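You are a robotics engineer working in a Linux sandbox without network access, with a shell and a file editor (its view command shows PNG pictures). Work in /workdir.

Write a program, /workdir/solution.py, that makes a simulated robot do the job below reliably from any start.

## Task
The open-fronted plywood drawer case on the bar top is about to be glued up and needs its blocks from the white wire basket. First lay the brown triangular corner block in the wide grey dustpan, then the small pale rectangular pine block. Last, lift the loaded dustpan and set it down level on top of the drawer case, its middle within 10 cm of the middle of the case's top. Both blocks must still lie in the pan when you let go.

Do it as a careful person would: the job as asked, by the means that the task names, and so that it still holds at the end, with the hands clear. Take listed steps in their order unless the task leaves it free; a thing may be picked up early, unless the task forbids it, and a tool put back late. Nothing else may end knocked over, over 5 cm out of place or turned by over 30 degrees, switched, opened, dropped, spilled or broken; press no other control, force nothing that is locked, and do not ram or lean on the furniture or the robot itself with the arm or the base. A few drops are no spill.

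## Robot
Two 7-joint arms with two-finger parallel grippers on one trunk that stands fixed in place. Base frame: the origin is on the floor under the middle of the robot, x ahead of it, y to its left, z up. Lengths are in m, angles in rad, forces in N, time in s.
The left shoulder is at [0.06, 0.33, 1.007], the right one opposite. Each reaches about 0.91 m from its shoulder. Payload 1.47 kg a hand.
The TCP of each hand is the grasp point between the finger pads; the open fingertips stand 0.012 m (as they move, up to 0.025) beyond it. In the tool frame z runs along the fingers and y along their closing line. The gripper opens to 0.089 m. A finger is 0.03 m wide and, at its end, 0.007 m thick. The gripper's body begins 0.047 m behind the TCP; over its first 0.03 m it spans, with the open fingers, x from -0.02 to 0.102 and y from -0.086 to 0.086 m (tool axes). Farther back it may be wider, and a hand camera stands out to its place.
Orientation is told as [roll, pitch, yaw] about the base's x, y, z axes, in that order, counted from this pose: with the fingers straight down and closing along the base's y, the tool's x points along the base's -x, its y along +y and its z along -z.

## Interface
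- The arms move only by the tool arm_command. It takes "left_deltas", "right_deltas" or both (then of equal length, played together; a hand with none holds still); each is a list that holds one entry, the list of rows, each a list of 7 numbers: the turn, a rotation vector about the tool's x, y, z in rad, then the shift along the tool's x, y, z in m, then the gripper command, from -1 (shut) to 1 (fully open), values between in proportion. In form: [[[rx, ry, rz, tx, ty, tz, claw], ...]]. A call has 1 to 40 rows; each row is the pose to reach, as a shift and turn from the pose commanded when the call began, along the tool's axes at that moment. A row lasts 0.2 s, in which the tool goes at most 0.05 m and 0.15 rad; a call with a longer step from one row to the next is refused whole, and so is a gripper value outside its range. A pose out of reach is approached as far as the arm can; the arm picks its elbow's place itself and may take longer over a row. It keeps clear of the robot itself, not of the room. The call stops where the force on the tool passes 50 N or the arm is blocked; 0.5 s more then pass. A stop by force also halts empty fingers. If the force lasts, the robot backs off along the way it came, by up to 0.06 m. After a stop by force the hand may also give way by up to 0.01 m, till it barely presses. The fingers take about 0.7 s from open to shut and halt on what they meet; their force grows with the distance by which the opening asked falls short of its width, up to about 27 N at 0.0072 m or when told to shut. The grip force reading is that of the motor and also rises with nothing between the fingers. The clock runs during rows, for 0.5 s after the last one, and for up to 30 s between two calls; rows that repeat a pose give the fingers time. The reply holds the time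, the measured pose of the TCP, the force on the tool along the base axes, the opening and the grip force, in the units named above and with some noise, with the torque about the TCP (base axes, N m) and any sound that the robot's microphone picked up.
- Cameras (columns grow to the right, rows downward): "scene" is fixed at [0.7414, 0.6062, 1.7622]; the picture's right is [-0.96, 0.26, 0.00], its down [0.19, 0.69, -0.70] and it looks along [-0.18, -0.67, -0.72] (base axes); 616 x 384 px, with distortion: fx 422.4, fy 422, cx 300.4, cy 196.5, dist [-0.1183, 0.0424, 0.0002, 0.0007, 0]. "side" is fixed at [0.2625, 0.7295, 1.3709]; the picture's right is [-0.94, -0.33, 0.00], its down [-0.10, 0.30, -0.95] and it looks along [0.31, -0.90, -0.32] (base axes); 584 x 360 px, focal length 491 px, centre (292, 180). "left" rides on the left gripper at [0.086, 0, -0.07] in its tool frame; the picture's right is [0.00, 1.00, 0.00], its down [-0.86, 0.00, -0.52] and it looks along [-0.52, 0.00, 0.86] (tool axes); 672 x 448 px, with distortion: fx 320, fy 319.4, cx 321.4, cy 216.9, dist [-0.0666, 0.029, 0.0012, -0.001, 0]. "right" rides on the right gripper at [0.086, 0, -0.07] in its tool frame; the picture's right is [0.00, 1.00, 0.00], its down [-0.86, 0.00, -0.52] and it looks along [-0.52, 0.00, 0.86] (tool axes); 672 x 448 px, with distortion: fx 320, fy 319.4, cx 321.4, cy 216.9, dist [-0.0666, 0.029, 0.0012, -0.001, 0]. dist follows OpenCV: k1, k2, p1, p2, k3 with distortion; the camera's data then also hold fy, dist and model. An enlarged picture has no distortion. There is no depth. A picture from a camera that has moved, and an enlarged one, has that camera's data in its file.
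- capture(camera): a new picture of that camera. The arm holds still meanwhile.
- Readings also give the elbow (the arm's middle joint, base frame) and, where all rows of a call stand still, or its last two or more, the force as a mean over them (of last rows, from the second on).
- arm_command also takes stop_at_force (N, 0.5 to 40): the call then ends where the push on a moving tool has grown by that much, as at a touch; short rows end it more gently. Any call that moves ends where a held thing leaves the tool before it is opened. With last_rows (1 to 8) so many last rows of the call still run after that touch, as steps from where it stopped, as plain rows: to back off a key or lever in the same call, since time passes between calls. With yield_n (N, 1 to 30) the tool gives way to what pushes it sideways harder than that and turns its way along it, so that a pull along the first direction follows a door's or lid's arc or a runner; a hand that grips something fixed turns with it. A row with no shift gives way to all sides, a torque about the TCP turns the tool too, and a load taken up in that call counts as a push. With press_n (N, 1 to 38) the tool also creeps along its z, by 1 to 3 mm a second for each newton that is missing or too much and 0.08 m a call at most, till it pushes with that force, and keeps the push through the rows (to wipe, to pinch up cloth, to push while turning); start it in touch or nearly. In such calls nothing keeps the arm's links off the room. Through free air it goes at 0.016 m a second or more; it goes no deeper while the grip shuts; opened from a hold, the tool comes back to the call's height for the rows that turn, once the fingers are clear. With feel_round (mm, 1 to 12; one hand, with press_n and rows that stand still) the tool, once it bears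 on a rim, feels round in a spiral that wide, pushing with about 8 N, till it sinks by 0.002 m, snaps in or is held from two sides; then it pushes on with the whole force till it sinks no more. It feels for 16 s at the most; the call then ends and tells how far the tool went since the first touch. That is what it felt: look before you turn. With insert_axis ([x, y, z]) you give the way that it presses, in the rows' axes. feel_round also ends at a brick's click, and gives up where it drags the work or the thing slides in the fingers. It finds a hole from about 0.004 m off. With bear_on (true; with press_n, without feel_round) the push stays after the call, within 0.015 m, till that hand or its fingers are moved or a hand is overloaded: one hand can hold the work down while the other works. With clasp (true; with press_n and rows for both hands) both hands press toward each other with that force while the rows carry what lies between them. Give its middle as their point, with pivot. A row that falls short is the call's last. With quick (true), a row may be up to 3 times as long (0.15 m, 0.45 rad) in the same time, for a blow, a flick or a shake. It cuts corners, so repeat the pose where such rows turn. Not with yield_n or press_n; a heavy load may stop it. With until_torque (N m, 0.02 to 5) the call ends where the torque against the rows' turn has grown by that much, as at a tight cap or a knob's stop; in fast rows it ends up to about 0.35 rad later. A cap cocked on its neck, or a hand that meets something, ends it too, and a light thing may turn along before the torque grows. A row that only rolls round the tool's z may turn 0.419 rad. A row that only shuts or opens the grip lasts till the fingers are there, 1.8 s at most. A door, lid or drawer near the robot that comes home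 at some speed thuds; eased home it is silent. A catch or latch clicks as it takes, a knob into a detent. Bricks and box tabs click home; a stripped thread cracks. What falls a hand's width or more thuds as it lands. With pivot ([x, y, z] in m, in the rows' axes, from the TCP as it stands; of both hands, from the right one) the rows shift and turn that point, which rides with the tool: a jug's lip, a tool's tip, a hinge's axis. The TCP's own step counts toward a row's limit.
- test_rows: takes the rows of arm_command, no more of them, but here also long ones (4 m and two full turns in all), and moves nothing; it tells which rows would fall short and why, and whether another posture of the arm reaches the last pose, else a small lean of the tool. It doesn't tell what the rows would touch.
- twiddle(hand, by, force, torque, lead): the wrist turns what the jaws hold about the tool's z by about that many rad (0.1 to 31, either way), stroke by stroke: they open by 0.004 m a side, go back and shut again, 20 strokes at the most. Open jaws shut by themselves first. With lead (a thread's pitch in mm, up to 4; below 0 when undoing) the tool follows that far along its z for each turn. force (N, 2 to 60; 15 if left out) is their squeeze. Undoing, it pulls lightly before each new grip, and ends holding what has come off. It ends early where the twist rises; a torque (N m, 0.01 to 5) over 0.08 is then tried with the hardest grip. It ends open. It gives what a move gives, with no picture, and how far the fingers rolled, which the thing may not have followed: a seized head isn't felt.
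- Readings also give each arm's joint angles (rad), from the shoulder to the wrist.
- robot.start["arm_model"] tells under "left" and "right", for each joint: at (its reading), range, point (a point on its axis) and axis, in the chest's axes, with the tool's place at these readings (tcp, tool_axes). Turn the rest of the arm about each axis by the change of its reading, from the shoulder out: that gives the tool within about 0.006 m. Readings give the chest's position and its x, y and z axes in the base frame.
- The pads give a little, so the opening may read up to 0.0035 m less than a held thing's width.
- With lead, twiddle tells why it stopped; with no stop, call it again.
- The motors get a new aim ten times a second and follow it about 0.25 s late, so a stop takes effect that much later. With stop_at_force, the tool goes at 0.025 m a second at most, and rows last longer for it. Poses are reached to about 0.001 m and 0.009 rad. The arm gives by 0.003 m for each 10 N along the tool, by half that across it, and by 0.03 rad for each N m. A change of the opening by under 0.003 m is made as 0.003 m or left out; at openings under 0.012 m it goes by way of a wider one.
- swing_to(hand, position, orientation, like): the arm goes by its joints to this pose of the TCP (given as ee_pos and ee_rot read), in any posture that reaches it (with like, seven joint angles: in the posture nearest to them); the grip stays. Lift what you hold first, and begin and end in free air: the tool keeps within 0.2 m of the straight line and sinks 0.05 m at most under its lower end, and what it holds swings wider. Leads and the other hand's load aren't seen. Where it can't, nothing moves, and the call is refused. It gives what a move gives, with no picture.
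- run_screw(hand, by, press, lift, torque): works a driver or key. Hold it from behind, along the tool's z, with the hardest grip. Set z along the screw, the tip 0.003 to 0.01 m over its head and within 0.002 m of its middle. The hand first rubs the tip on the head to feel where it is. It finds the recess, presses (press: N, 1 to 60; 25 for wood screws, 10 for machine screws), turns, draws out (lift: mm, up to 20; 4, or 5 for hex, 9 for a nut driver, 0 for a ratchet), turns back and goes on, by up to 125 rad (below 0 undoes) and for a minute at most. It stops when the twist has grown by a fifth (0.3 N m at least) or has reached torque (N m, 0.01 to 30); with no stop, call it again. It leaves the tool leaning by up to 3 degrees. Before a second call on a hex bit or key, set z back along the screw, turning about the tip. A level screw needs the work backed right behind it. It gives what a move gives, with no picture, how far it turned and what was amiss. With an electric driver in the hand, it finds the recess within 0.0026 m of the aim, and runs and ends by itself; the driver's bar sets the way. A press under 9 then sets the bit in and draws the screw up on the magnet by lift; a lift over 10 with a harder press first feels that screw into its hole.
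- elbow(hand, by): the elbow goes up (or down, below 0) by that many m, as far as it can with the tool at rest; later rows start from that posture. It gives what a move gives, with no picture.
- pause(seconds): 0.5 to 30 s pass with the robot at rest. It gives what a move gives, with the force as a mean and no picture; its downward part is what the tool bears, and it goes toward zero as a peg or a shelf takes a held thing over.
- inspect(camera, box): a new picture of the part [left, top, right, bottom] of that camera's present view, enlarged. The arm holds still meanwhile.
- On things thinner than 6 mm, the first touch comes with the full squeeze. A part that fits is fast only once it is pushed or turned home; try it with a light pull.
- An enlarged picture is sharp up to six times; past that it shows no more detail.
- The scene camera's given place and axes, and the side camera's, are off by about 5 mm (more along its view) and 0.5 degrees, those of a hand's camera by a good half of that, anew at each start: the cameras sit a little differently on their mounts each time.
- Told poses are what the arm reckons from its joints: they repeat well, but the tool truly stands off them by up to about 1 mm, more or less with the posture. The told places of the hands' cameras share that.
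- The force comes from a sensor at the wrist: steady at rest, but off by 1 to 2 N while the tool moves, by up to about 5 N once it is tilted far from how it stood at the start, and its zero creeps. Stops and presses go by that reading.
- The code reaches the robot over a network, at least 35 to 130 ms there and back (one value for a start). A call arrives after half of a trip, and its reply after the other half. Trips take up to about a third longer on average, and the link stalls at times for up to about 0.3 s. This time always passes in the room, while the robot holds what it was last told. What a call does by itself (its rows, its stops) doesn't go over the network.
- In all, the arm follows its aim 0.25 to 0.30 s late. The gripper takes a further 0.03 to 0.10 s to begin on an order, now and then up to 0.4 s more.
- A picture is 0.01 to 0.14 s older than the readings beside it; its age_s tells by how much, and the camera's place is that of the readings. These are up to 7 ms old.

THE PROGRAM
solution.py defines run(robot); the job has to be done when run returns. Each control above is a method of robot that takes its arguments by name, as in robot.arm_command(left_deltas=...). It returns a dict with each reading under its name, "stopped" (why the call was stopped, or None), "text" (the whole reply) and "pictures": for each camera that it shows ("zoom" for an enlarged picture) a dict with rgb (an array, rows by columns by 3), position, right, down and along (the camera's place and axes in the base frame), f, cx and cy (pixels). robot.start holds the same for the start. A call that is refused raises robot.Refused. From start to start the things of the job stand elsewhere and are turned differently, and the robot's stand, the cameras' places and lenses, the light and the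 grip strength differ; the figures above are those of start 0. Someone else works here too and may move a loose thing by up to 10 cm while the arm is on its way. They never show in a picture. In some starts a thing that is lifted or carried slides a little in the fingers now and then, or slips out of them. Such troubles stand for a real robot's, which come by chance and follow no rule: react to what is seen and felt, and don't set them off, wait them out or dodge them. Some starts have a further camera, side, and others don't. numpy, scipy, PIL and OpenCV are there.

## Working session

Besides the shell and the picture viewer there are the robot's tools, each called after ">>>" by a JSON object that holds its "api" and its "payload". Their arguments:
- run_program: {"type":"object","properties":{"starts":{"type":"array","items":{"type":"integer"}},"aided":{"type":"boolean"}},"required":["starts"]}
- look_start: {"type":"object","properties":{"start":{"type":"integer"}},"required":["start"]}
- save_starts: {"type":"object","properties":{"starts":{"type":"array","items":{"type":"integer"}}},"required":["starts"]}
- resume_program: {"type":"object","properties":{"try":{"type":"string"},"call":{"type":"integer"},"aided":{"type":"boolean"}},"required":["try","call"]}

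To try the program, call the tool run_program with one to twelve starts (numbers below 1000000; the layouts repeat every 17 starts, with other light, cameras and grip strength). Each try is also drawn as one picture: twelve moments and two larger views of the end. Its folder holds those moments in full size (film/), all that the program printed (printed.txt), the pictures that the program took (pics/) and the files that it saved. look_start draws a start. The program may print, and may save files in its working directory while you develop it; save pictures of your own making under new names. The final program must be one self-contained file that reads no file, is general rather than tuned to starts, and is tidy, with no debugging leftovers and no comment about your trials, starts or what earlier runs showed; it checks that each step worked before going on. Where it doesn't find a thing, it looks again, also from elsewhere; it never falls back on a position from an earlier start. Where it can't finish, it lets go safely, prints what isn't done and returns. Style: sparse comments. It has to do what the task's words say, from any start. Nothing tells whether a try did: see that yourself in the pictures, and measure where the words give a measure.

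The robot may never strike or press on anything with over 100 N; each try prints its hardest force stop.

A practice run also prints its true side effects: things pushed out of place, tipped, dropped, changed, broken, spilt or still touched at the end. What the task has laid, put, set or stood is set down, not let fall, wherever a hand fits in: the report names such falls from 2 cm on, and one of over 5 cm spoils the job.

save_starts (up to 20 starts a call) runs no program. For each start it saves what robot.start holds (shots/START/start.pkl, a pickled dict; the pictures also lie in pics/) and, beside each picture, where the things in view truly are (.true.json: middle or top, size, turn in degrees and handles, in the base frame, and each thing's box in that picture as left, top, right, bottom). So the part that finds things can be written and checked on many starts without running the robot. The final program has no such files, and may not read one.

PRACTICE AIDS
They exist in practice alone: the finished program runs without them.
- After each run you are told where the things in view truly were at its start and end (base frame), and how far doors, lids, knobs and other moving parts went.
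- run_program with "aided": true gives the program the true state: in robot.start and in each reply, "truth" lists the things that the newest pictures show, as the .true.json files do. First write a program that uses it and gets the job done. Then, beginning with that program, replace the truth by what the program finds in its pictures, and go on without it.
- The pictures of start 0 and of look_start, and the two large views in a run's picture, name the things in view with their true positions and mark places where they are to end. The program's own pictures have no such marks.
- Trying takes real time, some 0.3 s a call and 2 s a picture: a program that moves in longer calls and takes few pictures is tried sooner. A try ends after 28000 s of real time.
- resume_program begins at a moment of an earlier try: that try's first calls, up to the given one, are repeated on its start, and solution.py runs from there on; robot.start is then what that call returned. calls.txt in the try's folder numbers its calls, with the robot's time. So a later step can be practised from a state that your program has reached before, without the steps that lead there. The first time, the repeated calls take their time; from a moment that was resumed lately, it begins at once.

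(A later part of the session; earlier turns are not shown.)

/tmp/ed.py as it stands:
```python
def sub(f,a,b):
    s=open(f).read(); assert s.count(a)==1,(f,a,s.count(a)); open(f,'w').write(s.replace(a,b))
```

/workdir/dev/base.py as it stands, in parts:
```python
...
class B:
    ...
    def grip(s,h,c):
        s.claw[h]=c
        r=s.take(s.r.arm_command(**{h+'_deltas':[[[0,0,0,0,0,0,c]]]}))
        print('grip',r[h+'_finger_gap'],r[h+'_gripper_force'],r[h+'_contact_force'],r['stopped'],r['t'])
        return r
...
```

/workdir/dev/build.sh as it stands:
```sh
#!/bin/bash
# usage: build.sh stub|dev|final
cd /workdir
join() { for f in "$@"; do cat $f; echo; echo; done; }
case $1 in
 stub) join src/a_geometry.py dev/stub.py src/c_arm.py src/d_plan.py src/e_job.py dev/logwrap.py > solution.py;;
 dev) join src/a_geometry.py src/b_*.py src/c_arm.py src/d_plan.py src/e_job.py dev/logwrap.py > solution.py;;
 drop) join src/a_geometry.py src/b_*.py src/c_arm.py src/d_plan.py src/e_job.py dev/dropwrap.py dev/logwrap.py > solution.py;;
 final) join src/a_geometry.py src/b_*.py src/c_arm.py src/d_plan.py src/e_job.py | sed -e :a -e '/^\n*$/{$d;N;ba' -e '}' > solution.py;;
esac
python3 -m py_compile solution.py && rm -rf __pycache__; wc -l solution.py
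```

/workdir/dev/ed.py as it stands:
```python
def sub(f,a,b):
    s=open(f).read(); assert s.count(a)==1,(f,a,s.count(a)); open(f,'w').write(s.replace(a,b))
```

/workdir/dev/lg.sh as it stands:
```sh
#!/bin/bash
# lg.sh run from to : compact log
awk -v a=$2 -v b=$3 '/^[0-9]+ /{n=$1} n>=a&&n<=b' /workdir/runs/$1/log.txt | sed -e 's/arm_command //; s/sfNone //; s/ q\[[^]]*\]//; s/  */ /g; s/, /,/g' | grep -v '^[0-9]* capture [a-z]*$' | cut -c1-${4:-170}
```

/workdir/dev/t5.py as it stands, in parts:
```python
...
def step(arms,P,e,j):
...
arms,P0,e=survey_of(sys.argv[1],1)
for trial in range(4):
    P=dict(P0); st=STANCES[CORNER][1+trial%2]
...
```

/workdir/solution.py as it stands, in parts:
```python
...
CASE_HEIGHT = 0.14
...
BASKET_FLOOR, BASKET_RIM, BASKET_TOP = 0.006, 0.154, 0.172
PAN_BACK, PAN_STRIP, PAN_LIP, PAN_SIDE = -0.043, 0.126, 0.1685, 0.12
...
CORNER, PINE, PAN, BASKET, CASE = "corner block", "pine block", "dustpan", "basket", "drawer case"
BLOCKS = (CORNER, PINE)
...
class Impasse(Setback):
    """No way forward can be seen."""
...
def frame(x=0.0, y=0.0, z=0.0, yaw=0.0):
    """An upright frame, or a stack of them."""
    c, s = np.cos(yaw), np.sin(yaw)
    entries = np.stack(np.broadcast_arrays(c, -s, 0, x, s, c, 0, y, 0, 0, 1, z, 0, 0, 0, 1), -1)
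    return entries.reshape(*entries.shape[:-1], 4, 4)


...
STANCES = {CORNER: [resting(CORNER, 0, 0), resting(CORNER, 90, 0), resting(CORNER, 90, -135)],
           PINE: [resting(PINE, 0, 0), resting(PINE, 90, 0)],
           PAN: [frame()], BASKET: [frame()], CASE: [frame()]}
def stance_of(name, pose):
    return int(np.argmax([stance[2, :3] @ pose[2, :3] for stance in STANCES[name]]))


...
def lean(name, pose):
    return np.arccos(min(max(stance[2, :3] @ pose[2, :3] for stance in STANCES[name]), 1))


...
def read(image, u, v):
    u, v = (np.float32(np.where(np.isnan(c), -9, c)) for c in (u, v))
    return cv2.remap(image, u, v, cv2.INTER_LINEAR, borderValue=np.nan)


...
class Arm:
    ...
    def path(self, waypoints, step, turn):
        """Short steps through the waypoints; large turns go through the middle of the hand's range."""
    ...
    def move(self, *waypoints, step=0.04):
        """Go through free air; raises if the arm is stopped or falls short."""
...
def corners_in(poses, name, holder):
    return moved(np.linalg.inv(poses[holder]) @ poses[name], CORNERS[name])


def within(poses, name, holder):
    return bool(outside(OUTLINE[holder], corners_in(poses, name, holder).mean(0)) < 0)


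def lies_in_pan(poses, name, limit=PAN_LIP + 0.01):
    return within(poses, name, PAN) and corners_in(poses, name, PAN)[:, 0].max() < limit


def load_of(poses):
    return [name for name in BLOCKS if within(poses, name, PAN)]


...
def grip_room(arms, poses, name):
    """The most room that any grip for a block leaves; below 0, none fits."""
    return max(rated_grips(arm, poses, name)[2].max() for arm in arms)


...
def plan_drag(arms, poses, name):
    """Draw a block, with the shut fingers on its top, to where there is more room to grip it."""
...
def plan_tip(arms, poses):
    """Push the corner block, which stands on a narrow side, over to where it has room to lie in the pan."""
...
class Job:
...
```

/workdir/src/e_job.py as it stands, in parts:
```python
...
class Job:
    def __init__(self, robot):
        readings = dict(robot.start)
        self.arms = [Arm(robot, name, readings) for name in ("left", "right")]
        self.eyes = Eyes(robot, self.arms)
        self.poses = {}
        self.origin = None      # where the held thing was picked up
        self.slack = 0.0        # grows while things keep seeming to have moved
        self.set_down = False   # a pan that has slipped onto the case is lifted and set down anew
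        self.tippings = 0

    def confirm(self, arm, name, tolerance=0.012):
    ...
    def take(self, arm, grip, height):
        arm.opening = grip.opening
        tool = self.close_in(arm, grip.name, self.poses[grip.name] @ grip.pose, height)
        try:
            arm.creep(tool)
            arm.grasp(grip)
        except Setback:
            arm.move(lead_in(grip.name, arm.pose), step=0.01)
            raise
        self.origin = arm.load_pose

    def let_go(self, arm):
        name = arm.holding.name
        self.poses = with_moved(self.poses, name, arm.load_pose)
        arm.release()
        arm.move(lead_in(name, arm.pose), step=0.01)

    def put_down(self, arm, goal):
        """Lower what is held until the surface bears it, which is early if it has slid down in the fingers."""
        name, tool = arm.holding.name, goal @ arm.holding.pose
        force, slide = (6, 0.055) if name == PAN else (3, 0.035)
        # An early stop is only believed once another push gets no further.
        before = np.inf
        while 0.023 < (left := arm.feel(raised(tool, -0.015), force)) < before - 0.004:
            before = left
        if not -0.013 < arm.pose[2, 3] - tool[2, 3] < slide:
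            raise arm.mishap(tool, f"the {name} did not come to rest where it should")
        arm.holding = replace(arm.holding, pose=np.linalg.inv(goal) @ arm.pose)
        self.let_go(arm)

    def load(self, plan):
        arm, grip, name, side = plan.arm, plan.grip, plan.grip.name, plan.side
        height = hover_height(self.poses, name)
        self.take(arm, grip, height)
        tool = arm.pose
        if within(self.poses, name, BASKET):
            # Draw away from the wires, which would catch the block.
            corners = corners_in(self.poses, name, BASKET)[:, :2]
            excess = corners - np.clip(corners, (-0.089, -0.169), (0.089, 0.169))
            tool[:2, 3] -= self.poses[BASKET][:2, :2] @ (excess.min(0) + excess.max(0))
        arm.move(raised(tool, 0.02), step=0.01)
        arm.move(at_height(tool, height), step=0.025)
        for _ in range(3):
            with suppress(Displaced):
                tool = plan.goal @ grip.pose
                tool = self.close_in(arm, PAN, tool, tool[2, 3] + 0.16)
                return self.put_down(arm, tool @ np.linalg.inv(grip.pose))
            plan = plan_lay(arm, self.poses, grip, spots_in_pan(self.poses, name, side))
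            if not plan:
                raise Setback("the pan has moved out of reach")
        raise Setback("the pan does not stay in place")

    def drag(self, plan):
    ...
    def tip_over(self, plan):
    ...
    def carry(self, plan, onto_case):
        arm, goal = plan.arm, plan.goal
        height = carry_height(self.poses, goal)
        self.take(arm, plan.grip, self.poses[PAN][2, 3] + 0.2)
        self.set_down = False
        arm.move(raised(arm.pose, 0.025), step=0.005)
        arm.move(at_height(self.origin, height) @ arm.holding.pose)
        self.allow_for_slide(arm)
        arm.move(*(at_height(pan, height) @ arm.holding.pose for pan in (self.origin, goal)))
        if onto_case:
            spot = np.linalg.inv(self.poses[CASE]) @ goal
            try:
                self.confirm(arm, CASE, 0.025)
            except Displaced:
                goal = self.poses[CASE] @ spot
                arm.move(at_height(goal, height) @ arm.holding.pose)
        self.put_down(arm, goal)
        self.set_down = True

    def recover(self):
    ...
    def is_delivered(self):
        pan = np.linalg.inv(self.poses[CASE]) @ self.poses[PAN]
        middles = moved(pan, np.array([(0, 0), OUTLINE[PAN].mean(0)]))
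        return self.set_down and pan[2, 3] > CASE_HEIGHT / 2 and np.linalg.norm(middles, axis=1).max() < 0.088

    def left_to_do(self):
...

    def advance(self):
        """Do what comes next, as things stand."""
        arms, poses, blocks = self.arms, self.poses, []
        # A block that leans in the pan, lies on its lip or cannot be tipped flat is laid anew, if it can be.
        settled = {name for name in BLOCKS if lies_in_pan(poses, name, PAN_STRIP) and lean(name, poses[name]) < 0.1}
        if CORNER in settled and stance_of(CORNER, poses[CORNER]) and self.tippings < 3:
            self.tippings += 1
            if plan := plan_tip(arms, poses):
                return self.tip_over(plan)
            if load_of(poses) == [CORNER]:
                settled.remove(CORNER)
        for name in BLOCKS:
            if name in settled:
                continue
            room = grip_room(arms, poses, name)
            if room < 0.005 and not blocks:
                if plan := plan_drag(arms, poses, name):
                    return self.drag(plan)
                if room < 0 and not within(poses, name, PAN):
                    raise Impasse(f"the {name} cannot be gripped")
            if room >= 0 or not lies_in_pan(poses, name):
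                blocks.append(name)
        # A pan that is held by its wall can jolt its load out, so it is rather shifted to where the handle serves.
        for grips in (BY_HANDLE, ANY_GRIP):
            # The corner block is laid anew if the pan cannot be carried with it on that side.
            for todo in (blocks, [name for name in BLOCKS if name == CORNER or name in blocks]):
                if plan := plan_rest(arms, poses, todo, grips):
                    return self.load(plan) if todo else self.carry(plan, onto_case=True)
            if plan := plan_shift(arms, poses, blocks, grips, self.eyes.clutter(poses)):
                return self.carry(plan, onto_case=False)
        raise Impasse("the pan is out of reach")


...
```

```bash
cd /workdir; python - <<'E'
import sys; sys.path.insert(0,'dev')
from ed import sub
f='src/e_job.py'
sub(f,'''        self.set_down = False   # a pan that has slipped onto the case is lifted and set down anew
        self.tippings = 0
''','''        self.unplaced = None    # what was picked up last, until it has been set down by hand
        self.mendings = 0       # steps spent on blocks that are in the pan already
''')
sub(f,'''        self.origin = arm.load_pose
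''','''        self.origin, self.unplaced = arm.load_pose, grip.name
''')
sub(f,'''        arm.holding = replace(arm.holding, pose=np.linalg.inv(goal) @ arm.pose)
        self.let_go(arm)
''','''        arm.holding = replace(arm.holding, pose=np.linalg.inv(goal) @ arm.pose)
        self.unplaced = None
        self.let_go(arm)
''')
sub(f,'''        self.set_down = False
        arm.move(raised''','''        arm.move(raised''')
sub(f,'''        self.put_down(arm, goal)
        self.set_down = True
''','''        self.put_down(arm, goal)
''')
sub(f,'''        return self.set_down and pan[2, 3] > CASE_HEIGHT / 2 and np.linalg.norm(middles, axis=1).max() < 0.088
''','''        return self.unplaced != PAN and pan[2, 3] > CASE_HEIGHT / 2 and np.linalg.norm(middles, axis=1).max() < 0.088
''')
s=open(f).read()
a=s.index('    def advance(self):'); b=s.index('        # A pan that is held by its wall can jolt')
s=s[:a]+'''    def advance(self):
        """Do what comes next. A block that is not well laid in the pan is put right first, if it can be."""
        poses = self.poses
        missing = [name for name in BLOCKS if not lies_in_pan(poses, name)]
        amiss = [name for name in BLOCKS
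                 if name == self.unplaced or not lies_in_pan(poses, name, PAN_STRIP) or lean(name, poses[name]) > 0.1]
        if (amiss != missing or CORNER not in missing and stance_of(CORNER, poses[CORNER])) and self.mendings < 8:
            self.mendings += 1
            if CORNER not in missing and stance_of(CORNER, poses[CORNER]):
                if plan := plan_tip(self.arms, poses):
                    return self.tip_over(plan)
                amiss += [CORNER] * (load_of(poses) == [CORNER])
            with suppress(Impasse):
                return self.work_on(amiss)
        self.work_on(missing)

    def work_on(self, unlaid):
        """Take the next step toward laying these blocks and delivering the pan."""
        arms, poses, blocks = self.arms, self.poses, []
        for name in sorted(set(unlaid), key=BLOCKS.index):
            room = grip_room(arms, poses, name)
            if room < 0.005 and not blocks:
                if plan := plan_drag(arms, poses, name):
                    return self.drag(plan)
                if room < 0 and not within(poses, name, PAN):
                    raise Impasse(f"the {name} cannot be gripped")
            if room >= 0 or not lies_in_pan(poses, name):
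                blocks.append(name)
'''+s[b:]
open(f,'w').write(s)
sub(f,'''        if (amiss != missing or CORNER not in missing and stance_of(CORNER, poses[CORNER])) and self.mendings < 8:
            self.mendings += 1
            if CORNER not in missing and stance_of(CORNER, poses[CORNER]):
                if plan := plan_tip(self.arms, poses):
                    return self.tip_over(plan)
                amiss += [CORNER] * (load_of(poses) == [CORNER])
            with suppress(Impasse):
                return self.work_on(amiss)
''','''        stands = CORNER not in missing and stance_of(CORNER, poses[CORNER])
        if (stands or amiss != missing) and self.mendings < 8:
            self.mendings += 1
            if stands and lean(CORNER, poses[CORNER]) < 0.1 and (plan := plan_tip(self.arms, poses)):
                return self.tip_over(plan)
            with suppress(Impasse):
                return self.work_on(BLOCKS if stands and PINE in missing else amiss)
''')
sub(f,"for name in sorted(set(unlaid), key=BLOCKS.index):","for name in unlaid:")
E
sed -n '/def advance/,/^def run/p' src/e_job.py; dev/build.sh dev; awk 'length>120' src/*.py; sed -i 's/self.unplaced = None    #/self.unplaced = PINE    #/' solution.py
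```

```text
    def advance(self):
        """Do what comes next. A block that is not well laid in the pan is put right first, if it can be."""
        poses = self.poses
        missing = [name for name in BLOCKS if not lies_in_pan(poses, name)]
        amiss = [name for name in BLOCKS
                 if name == self.unplaced or not lies_in_pan(poses, name, PAN_STRIP) or lean(name, poses[name]) > 0.1]
        stands = CORNER not in missing and stance_of(CORNER, poses[CORNER])
        if (stands or amiss != missing) and self.mendings < 8:
            self.mendings += 1
            if stands and lean(CORNER, poses[CORNER]) < 0.1 and (plan := plan_tip(self.arms, poses)):
                return self.tip_over(plan)
            with suppress(Impasse):
                return self.work_on(BLOCKS if stands and PINE in missing else amiss)
        self.work_on(missing)

    def work_on(self, unlaid):
        """Take the next step toward laying these blocks and delivering the pan."""
        arms, poses, blocks = self.arms, self.poses, []
        for name in unlaid:
            room = grip_room(arms, poses, name)
            if room < 0.005 and not blocks:
                if plan := plan_drag(arms, poses, name):
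                    return self.drag(plan)
                if room < 0 and not within(poses, name, PAN):
                    raise Impasse(f"the {name} cannot be gripped")
            if room >= 0 or not lies_in_pan(poses, name):
                blocks.append(name)
        # A pan that is held by its wall can jolt its load out, so it is rather shifted to where the handle serves.
        for grips in (BY_HANDLE, ANY_GRIP):
            # The corner block is laid anew if the pan cannot be carried with it on that side.
            for todo in (blocks, [name for name in BLOCKS if name == CORNER or name in blocks]):
                if plan := plan_rest(arms, poses, todo, grips):
                    return self.load(plan) if todo else self.carry(plan, onto_case=True)
            if plan := plan_shift(arms, poses, blocks, grips, self.eyes.clutter(poses)):
                return self.carry(plan, onto_case=False)
        raise Impasse("the pan is out of reach")


def run(robot):
1460 solution.py
```

>>> {"api": "resume_program", "payload": {"try": "043_start82", "call": 130}}

```text
start 82: the program ran to its end; ended at 1277 s after 432 calls; force stops 0; side effects: none; picture: runs/044_start82/film.png
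truly, at the start (base frame, m): corner block middle [0.55, 0.19, 0.92], turned -90.0 degrees; dustpan middle [0.533, -0.248, 0.927], turned -65.0 degrees; pine block middle [0.55, 0.33, 0.91], turned 0.0 degrees; plywood drawer case middle [0.888, -0.223, 0.965], turned 95.0 degrees; freezer basket middle [0.55, 0.26, 0.98], turned 0.0 degrees; heavy program button middle [0.4, 0.042, 0.815], slid to -0.0 (shut 0.0, open 0.002); normal program button middle [0.4, 0.018, 0.815], slid to -0.0 (shut 0.0, open 0.002); eco program button middle [0.4, -0.005, 0.815], slid to -0.0 (shut 0.0, open 0.002); glass program button middle [0.4, -0.029, 0.815], slid to -0.0 (shut 0.0, open 0.002); rapid program button middle [0.4, -0.052, 0.815], slid to -0.0 (shut 0.0, open 0.002); rinse program button middle [0.4, -0.076, 0.815], slid to -0.0 (shut 0.0, open 0.002)
truly, at the end (base frame, m): corner block middle [0.872, -0.177, 1.059], turned 96.0 degrees; dustpan middle [0.835, -0.225, 1.068], turned 5.0 degrees; pine block middle [0.894, -0.279, 1.049], turned -10.0 degrees; plywood drawer case middle [0.888, -0.223, 0.965], turned 95.0 degrees; freezer basket middle [0.551, 0.26, 0.98], turned 0.0 degrees
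truly, parts that move: heavy program button slides from 0 (shut) to 2 (open) mm: -0 at the start, -0 to -0 on the way, -0 at the end; normal program button slides from 0 (shut) to 2 (open) mm: -0 at the start, -0 to -0 on the way, -0 at the end; eco program button slides from 0 (shut) to 2 (open) mm: -0 at the start, -0 to -0 on the way, -0 at the end; glass program button slides from 0 (shut) to 2 (open) mm: -0 at the start, -0 to -0 on the way, -0 at the end; rapid program button slides from 0 (shut) to 2 (open) mm: -0 at the start, -0 to -0 on the way, -0 at the end; rinse program button slides from 0 (shut) to 2 (open) mm: -0 at the start, -0 to -0 on the way, -0 at the end; started screw slides from 0 (shut) to 16 (open) mm: 0.1 at the start, 0.1 to 0.1 on the way, 0.1 at the end; dishwasher door turns from 0 (shut) to 88 (open) degrees: 0 at the start, 0 to 0 on the way, 0 at the end
[25] drag corner block
[34] Setback: the top of the corner block was not felt where it should be.
[45] drag corner block
[49] Setback: the corner block has moved.
[67] drag corner block
[71] Setback: the corner block has moved.
[97] drag corner block
[105] Setback: the top of the corner block was not felt where it should be.
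[115] drag corner block
[123] Setback: the top of the corner block was not felt where it should be.
[141] drag corner block
[150] Setback: the top of the corner block was not felt where it should be.
[169] drag corner block
[177] Setback: the top of the corner block was not felt where it should be.
[187] drag corner block
[195] Setback: the top of the corner block was not felt where it should be.
[213] drag corner block
[221] Setback: the top of the corner block was not felt where it should be.
[247] drag corner block
[279] Setback: the corner block has moved.
[363] Setback: the dustpan slipped out of the fingers.
[432] Done: both blocks lie in the pan, which stands on the middle of the case.
```

```bash
cd /workdir; dev/build.sh final; dev/lg.sh 044_start82 0 440 135 | grep -E '###|find(_near)? corner|find pine|sf3|held sag' | sed 's/ e1\.[0-9]*//; s/grip \[.*open/open/; s/ block//' | awk '{print}' | head -90
```

```text
1383 solution.py
 ? 4 find corner v4 q0.52 s2.72 at [0.603,0.35,0.92] yaw-67 st0 lean0 10.6s
 ? 5 find pine v4 q0.33 s2.59 at [0.543,0.329,0.91] yaw-3 st0 lean0 7.7s
 ? 6 find pine v8 q0.33 s4.37 at [0.468,0.175,0.918] yaw-89 st1 lean0 14.5s
 ? 7 find pine v12 q0.32 s7.44 at [0.467,0.204,0.918] yaw-89 st1 lean0 21.1s
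### drag corner left cost 2.32 open 0.000 goal [0.59 0.321 0.901] -67 () {}
 ? 8 find_near corner v1 q0.58 s1.03 at [0.596,0.353,0.92] yaw-68 st0 lean0 0.1s
 ? 9 find_near corner v1 q0.47 s0.89 at [0.596,0.349,0.92] yaw-68 st0 lean0 0.1s
34 left n15 sf3 t366.3 p[0.5947,0.349,0.9816] r[-18. -0. 104.] gap0.0 F[-0.1,-0.6,1.2] T[0.02,0.05,0.02] stopped in row 11 (left 
### Setback: the top of the corner was not felt where it should be.
 ? 13 find corner v4 q0.62 s2.05 at [0.6,0.343,0.92] yaw-68 st0 lean0 0.3s
 ? 14 find pine v4 q0.39 s1.17 at [0.466,0.214,0.918] yaw-87 st1 lean0 8.5s
### drag corner left cost 2.88 open 0.000 goal [0.587 0.313 0.901] -68 () {}
 ? 15 find_near corner v1 q0.55 s0.85 at [0.588,0.346,0.92] yaw-65 st0 lean0 0.1s
### Setback: the corner has moved.
 ? 19 find corner v4 q0.54 s3.77 at [0.604,0.358,0.92] yaw-67 st0 lean0 0.3s
 ? 20 find pine v4 q0.39 s2.77 at [0.467,0.187,0.918] yaw-88 st1 lean0 8.7s
 ? 21 find pine v8 q0.30 s6.26 at [0.467,0.203,0.918] yaw-89 st1 lean0 16.0s
### drag corner left cost 2.88 open 0.000 goal [0.591 0.329 0.901] -67 () {}
 ? 22 find_near corner v1 q0.45 s0.77 at [0.589,0.346,0.92] yaw-67 st0 lean0 0.1s
### Setback: the corner has moved.
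 ? 26 find corner v4 q0.50 s2.72 at [0.603,0.35,0.92] yaw-67 st0 lean0 10.1s
 ? 27 find pine v4 q0.33 s2.59 at [0.543,0.33,0.91] yaw-3 st0 lean0 7.7s
 ? 28 find pine v8 q0.27 s4.60 at [0.545,0.33,0.91] yaw1 st0 lean0 15.3s
 ? 29 find pine v12 q0.30 s7.43 at [0.467,0.204,0.918] yaw-88 st1 lean0 25.7s
### drag corner left cost 2.81 open 0.000 goal [0.573 0.311 0.901] -67 () {}
 ? 30 find_near corner v1 q0.49 s0.83 at [0.591,0.344,0.92] yaw-68 st0 lean0 0.1s
 ? 31 find_near corner v1 q0.52 s0.84 at [0.594,0.348,0.92] yaw-68 st0 lean0 0.1s
105 left n15 sf3 t551.8 p[0.6014,0.3524,0.9845] r[ 0. 15. -150.] gap0.0 F[-0.3,-0.5,1.1] T[0.06,0.04,0.03] stopped in row 11 (lef
### Setback: the top of the corner was not felt where it should be.
 ? 35 find corner v4 q0.65 s2.06 at [0.602,0.342,0.92] yaw-69 st0 lean0 0.3s
 ? 36 find pine v4 q0.38 s1.22 at [0.466,0.212,0.918] yaw-87 st1 lean0 8.6s
### drag corner left cost 2.88 open 0.000 goal [0.589 0.312 0.901] -69 () {}
 ? 37 find_near corner v1 q0.49 s0.81 at [0.591,0.348,0.92] yaw-69 st0 lean0 0.1s
 ? 38 find_near corner v1 q0.39 s0.83 at [0.595,0.353,0.92] yaw-68 st0 lean0 0.1s
123 left n14 sf3 t590.8 p[0.6031,0.3528,0.9846] r[ 0. 15. -179.] gap0.0 F[-0.2,-0.6,1.2] T[0.08,0.06,0.04] stopped in row 10 (lef
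### Setback: the top of the corner was not felt where it should be.
 ? 42 find corner v4 q0.53 s3.77 at [0.605,0.358,0.92] yaw-67 st0 lean0 0.3s
 ? 43 find pine v4 q0.38 s2.76 at [0.468,0.187,0.918] yaw-89 st1 lean0 8.2s
 ? 44 find pine v8 q0.30 s6.26 at [0.468,0.198,0.918] yaw-89 st1 lean0 17.0s
### drag corner left cost 3.01 open 0.000 goal [0.592 0.329 0.901] -67 () {}
 ? 45 find_near corner v1 q0.52 s1.00 at [0.599,0.352,0.92] yaw-68 st0 lean0 0.1s
 ? 46 find_near corner v1 q0.49 s0.76 at [0.601,0.351,0.92] yaw-65 st0 lean0 0.1s
150 left n14 sf3 t654.2 p[0.6005,0.3508,0.9816] r[-18. 0. 78.] gap0.0 F[0.0,-0.8,1.2] T[0.09,0.02,0.05] stopped in row 11 (left h
### Setback: the top of the corner was not felt where it should be.
 ? 50 find corner v4 q0.50 s2.72 at [0.604,0.35,0.92] yaw-68 st0 lean0 11.1s
 ? 51 find pine v4 q0.35 s2.59 at [0.543,0.33,0.91] yaw-3 st0 lean0 8.6s
 ? 52 find pine v8 q0.30 s4.65 at [0.467,0.204,0.918] yaw-89 st1 lean0 15.8s
### drag corner left cost 2.86 open 0.000 goal [0.574 0.311 0.901] -68 () {}
 ? 53 find_near corner v1 q0.57 s0.82 at [0.589,0.347,0.92] yaw-65 st0 lean0 0.1s
 ? 54 find_near corner v1 q0.48 s0.84 at [0.589,0.345,0.92] yaw-67 st0 lean0 0.1s
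177 left n15 sf3 t727.9 p[0.5971,0.3419,0.9847] r[ 0. 15. 151.] gap0.0 F[-0.2,-0.6,1.4] T[0.07,0.01,0.03] stopped in row 11 (left
### Setback: the top of the corner was not felt where it should be.
 ? 58 find corner v4 q0.65 s2.06 at [0.603,0.342,0.92] yaw-69 st0 lean0 0.2s
 ? 59 find pine v4 q0.38 s1.22 at [0.466,0.213,0.918] yaw-87 st1 lean0 7.6s
### drag corner left cost 3.06 open 0.000 goal [0.59 0.352 0.901] -69 () {}
 ? 60 find_near corner v1 q0.49 s0.49 at [0.599,0.349,0.92] yaw-68 st0 lean0 0.1s
 ? 61 find_near corner v1 q0.51 s0.53 at [0.599,0.35,0.92] yaw-67 st0 lean0 0.1s
195 left n14 sf3 t764.1 p[0.6039,0.3424,0.9858] r[ -0. 30. -135.] gap0.0 F[-0.8,-1.4,1.5] T[0.12,-0.01,0.06] stopped in row 11 (l
### Setback: the top of the corner was not felt where it should be.
 ? 65 find corner v4 q0.60 s3.76 at [0.602,0.354,0.929] yaw-67 st0 lean11 11.8s
 ? 66 find pine v4 q0.38 s2.77 at [0.468,0.187,0.918] yaw-88 st1 lean0 9.0s
 ? 67 find pine v8 q0.29 s6.34 at [0.468,0.204,0.918] yaw-89 st1 lean0 17.4s
### drag corner left cost 3.35 open 0.000 goal [0.58 0.348 0.906] -67 () {}
 ? 68 find_near corner v1 q0.66 s1.13 at [0.597,0.348,0.933] yaw-69 st0 lean3 0.1s
 ? 69 find_near corner v1 q0.68 s1.09 at [0.597,0.348,0.934] yaw-69 st0 lean7 0.1s
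221 left n14 sf3 t839.3 p[0.5915,0.3902,0.9953] r[-29. 16. 117.] gap0.0 F[-0.7,-1.8,0.6] T[0.2,-0.06,0.15] stopped in row 10 (lef
### Setback: the top of the corner was not felt where it should be.
 ? 73 find corner v4 q0.64 s2.52 at [0.599,0.346,0.937] yaw-68 st0 lean3 0.3s
 ? 74 find pine v4 q0.34 s2.58 at [0.544,0.329,0.91] yaw-3 st0 lean0 8.7s
 ? 75 find pine v8 q0.31 s4.63 at [0.544,0.33,0.91] yaw-3 st0 lean0 15.5s
 ? 76 find pine v12 q0.31 s7.40 at [0.467,0.204,0.918] yaw-89 st1 lean0 21.9s
### drag corner left cost 1.51 open 0.000 goal [0.6 0.324 0.92 ] -68 () {}
 ? 77 find_near corner v1 q0.57 s1.03 at [0.599,0.347,0.941] yaw-68 st0 lean12 0.1s
 ? 78 find_near corner v1 q0.67 s1.06 at [0.594,0.348,0.932] yaw-65 st0 lean11 0.1s
255 left n14 sf3 t929.2 p[0.599,0.3511,0.9837] r[ 17. -8. -178.] gap0.0 F[0.1,0.4,1.0] T[-0.07,0.06,0.0] stopped in row 13 (left 
 ? 82 find corner v4 q0.63 s2.63 at [0.581,0.336,0.93] yaw-69 st0 lean7 0.2s
 ? 83 find pine v4 q0.28 s3.67 at [0.631,-0.289,0.912] yaw-84 st1 lean0 7.7s
 ? 84 find pine v8 q0.29 s4.69 at [0.466,0.209,0.918] yaw-88 st1 lean0 15.2s
### load corner left cost 3.67 open 0.089 goal [ 0.488 -0.155 0.898] 175 () {}
 ? 85 find_near corner v1 q0.60 s1.01 at [0.578,0.333,0.93] yaw-69 st0 lean12 0.1s
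### Setback: the corner has moved.
 ? 89 find corner v4 q0.63 s2.06 at [0.58,0.331,0.92] yaw-69 st0 lean0 0.3s
 ? 90 find pine v4 q0.42 s1.22 at [0.466,0.212,0.918] yaw-87 st1 lean0 8.0s
### load corner left cost 3.85 open 0.089 goal [ 0.481 -0.066 0.898] 100 () {}
 ? 91 find_near corner v1 q0.49 s0.97 at [0.573,0.333,0.92] yaw-68 st0 lean0 0.1s
 ? 92 find_near corner v1 q0.49 s1.00 at [0.581,0.336,0.92] yaw-69 st0 lean0 0.1s
308 left n16 sf3 t1046.8 p[0.5106,-0.0862,0.9218] r[-0. 25. 55.] gap0.071 F[0.9,1.1,0.2] T[-0.16,0.05,0.02] stopped in row 15 (le
 ? 98 find corner v4 q0.63 s2.85 at [0.506,-0.072,0.917] yaw100 st0 lean0 0.3s
 ? 99 find pine v4 q0.49 s2.65 at [0.54,0.325,0.91] yaw6 st0 lean0 9.3s
### load pine left cost 3.86 open 0.057 goal [ 0.493 -0.169 0.898] -20 () {}
```

View /workdir/runs/044_start82/film.png

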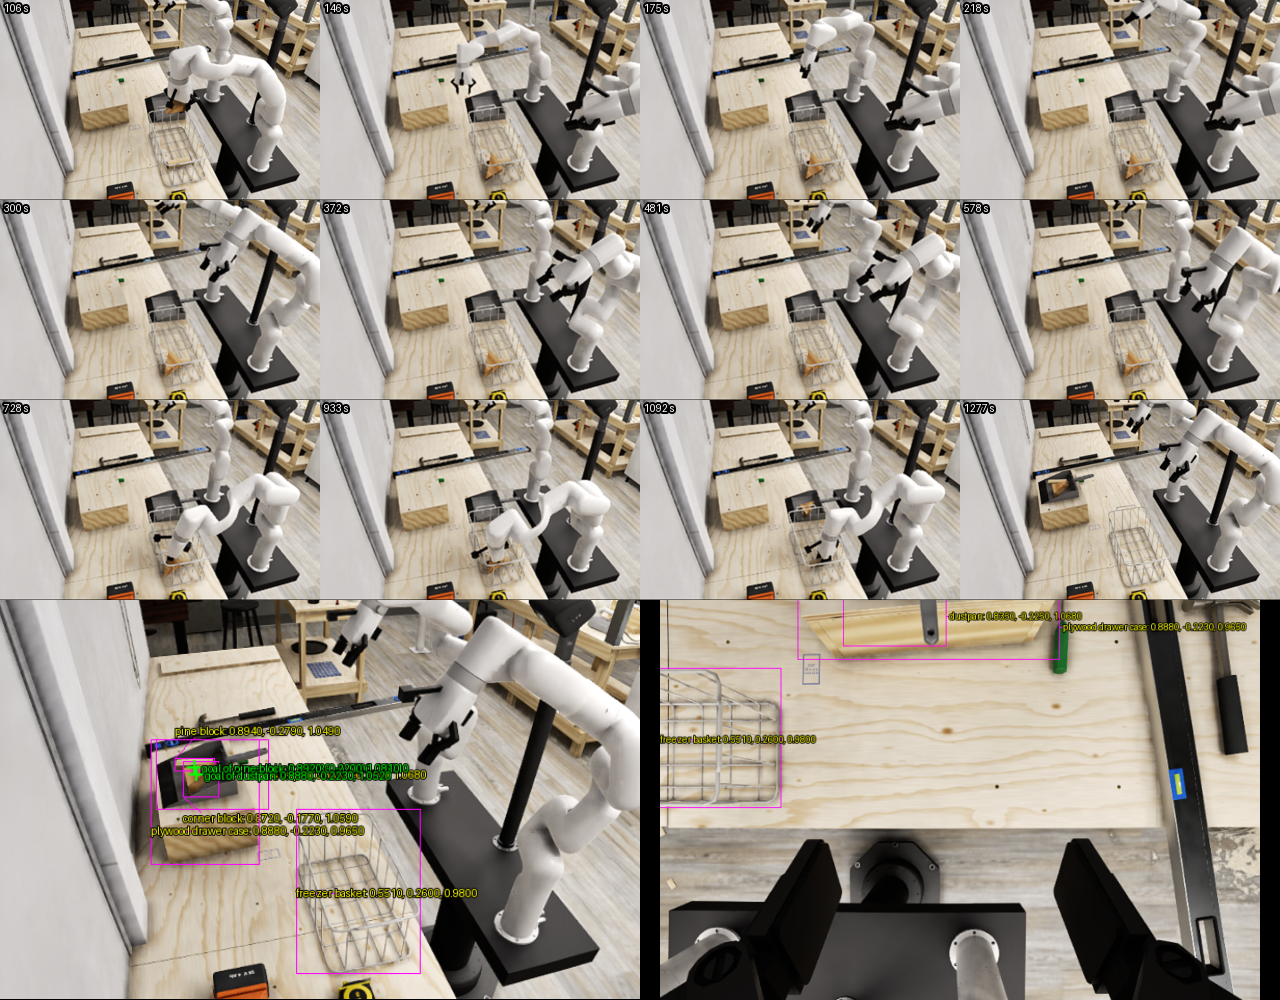

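```bash
cd /workdir; python - <<'E'
s=open('dev/t5.py').read()
s=s[:s.index('for trial in range(4):')]+'''
for label,drop in (('plain',None),('corner dropped',CORNER),('pine dropped',PINE),('standing',None)):
    P=dict(P0); j=Job.__new__(Job); j.mendings=0; j.unplaced=None; print(sys.argv[1],label,end='')
    if label=='standing': P[CORNER]=P[BASKET]@frame(0,0.07*np.sign(corners_in(P,CORNER,BASKET)[:,1].mean()),BASKET_FLOOR,1.)@STANCES[CORNER][1]
    for i in range(8):
        P=step(arms,P,e,j); j.unplaced=None
        if not P: break
        if drop and within(P,drop,PAN): j.unplaced,drop=drop,None
    print(flush=True)
'''
open('dev/t6.py','w').write(s)
E
for r in 042_start82 042_start103; do OMP_NUM_THREADS=1 timeout 200 python dev/t6.py $r 1 > /tmp/t6_$r.txt 2>&1 & done; wait; cat /tmp/t6_*.txt; dev/build.sh final; grep -n "unplaced = " solution.py; python -m pyflakes solution.py 2>&1 | head; cp solution.py dev/final_045.py; cp -r src dev/src_045
```

```text
042_start103 plain | carry dust r c5.9 5s | load corn r c4.8 1s | load pine r c3.5 0s | carry dust r c1.1 0s
042_start103 corner dropped | carry dust r c5.9 5s | load corn r c4.8 1s | load corn r c5.0 1s | load pine r c3.5 0s | carry dust r c1.1 0s
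042_start103 pine dropped | carry dust r c5.9 5s | load corn r c4.8 1s | load pine r c3.5 0s | load pine r c3.0 0s | carry dust r c1.1 0s
042_start103 standing | carry dust r c7.8 4s | load corn r c6.7 1s | tip_o corn r c0.1 0s | load pine r c3.9 0s | carry dust r c1.1 0s
042_start82 plain | carry dust r c5.4 2s | load corn l c4.9 0s | load pine l c3.3 0s | carry dust r c0.8 0s
042_start82 corner dropped | carry dust r c5.4 2s | load corn l c4.9 0s | load corn r c4.8 1s | load pine l c3.3 0s | carry dust r c0.8 0s
042_start82 pine dropped | carry dust r c5.4 2s | load corn l c4.9 0s | load pine l c3.3 0s | load pine l c3.2 0s | carry dust r c0.8 0s
042_start82 standing | carry dust r c6.7 3s | load corn l c6.2 0s | tip_o corn r c0.1 0s | load pine l c3.3 0s | carry dust r c0.8 0s
1383 solution.py
1186:        self.unplaced = None    # what was picked up last, until it has been set down by hand
1219:        self.origin, self.unplaced = arm.load_pose, grip.name
1238:        self.unplaced = None
python3.13: No module named pyflakes
```

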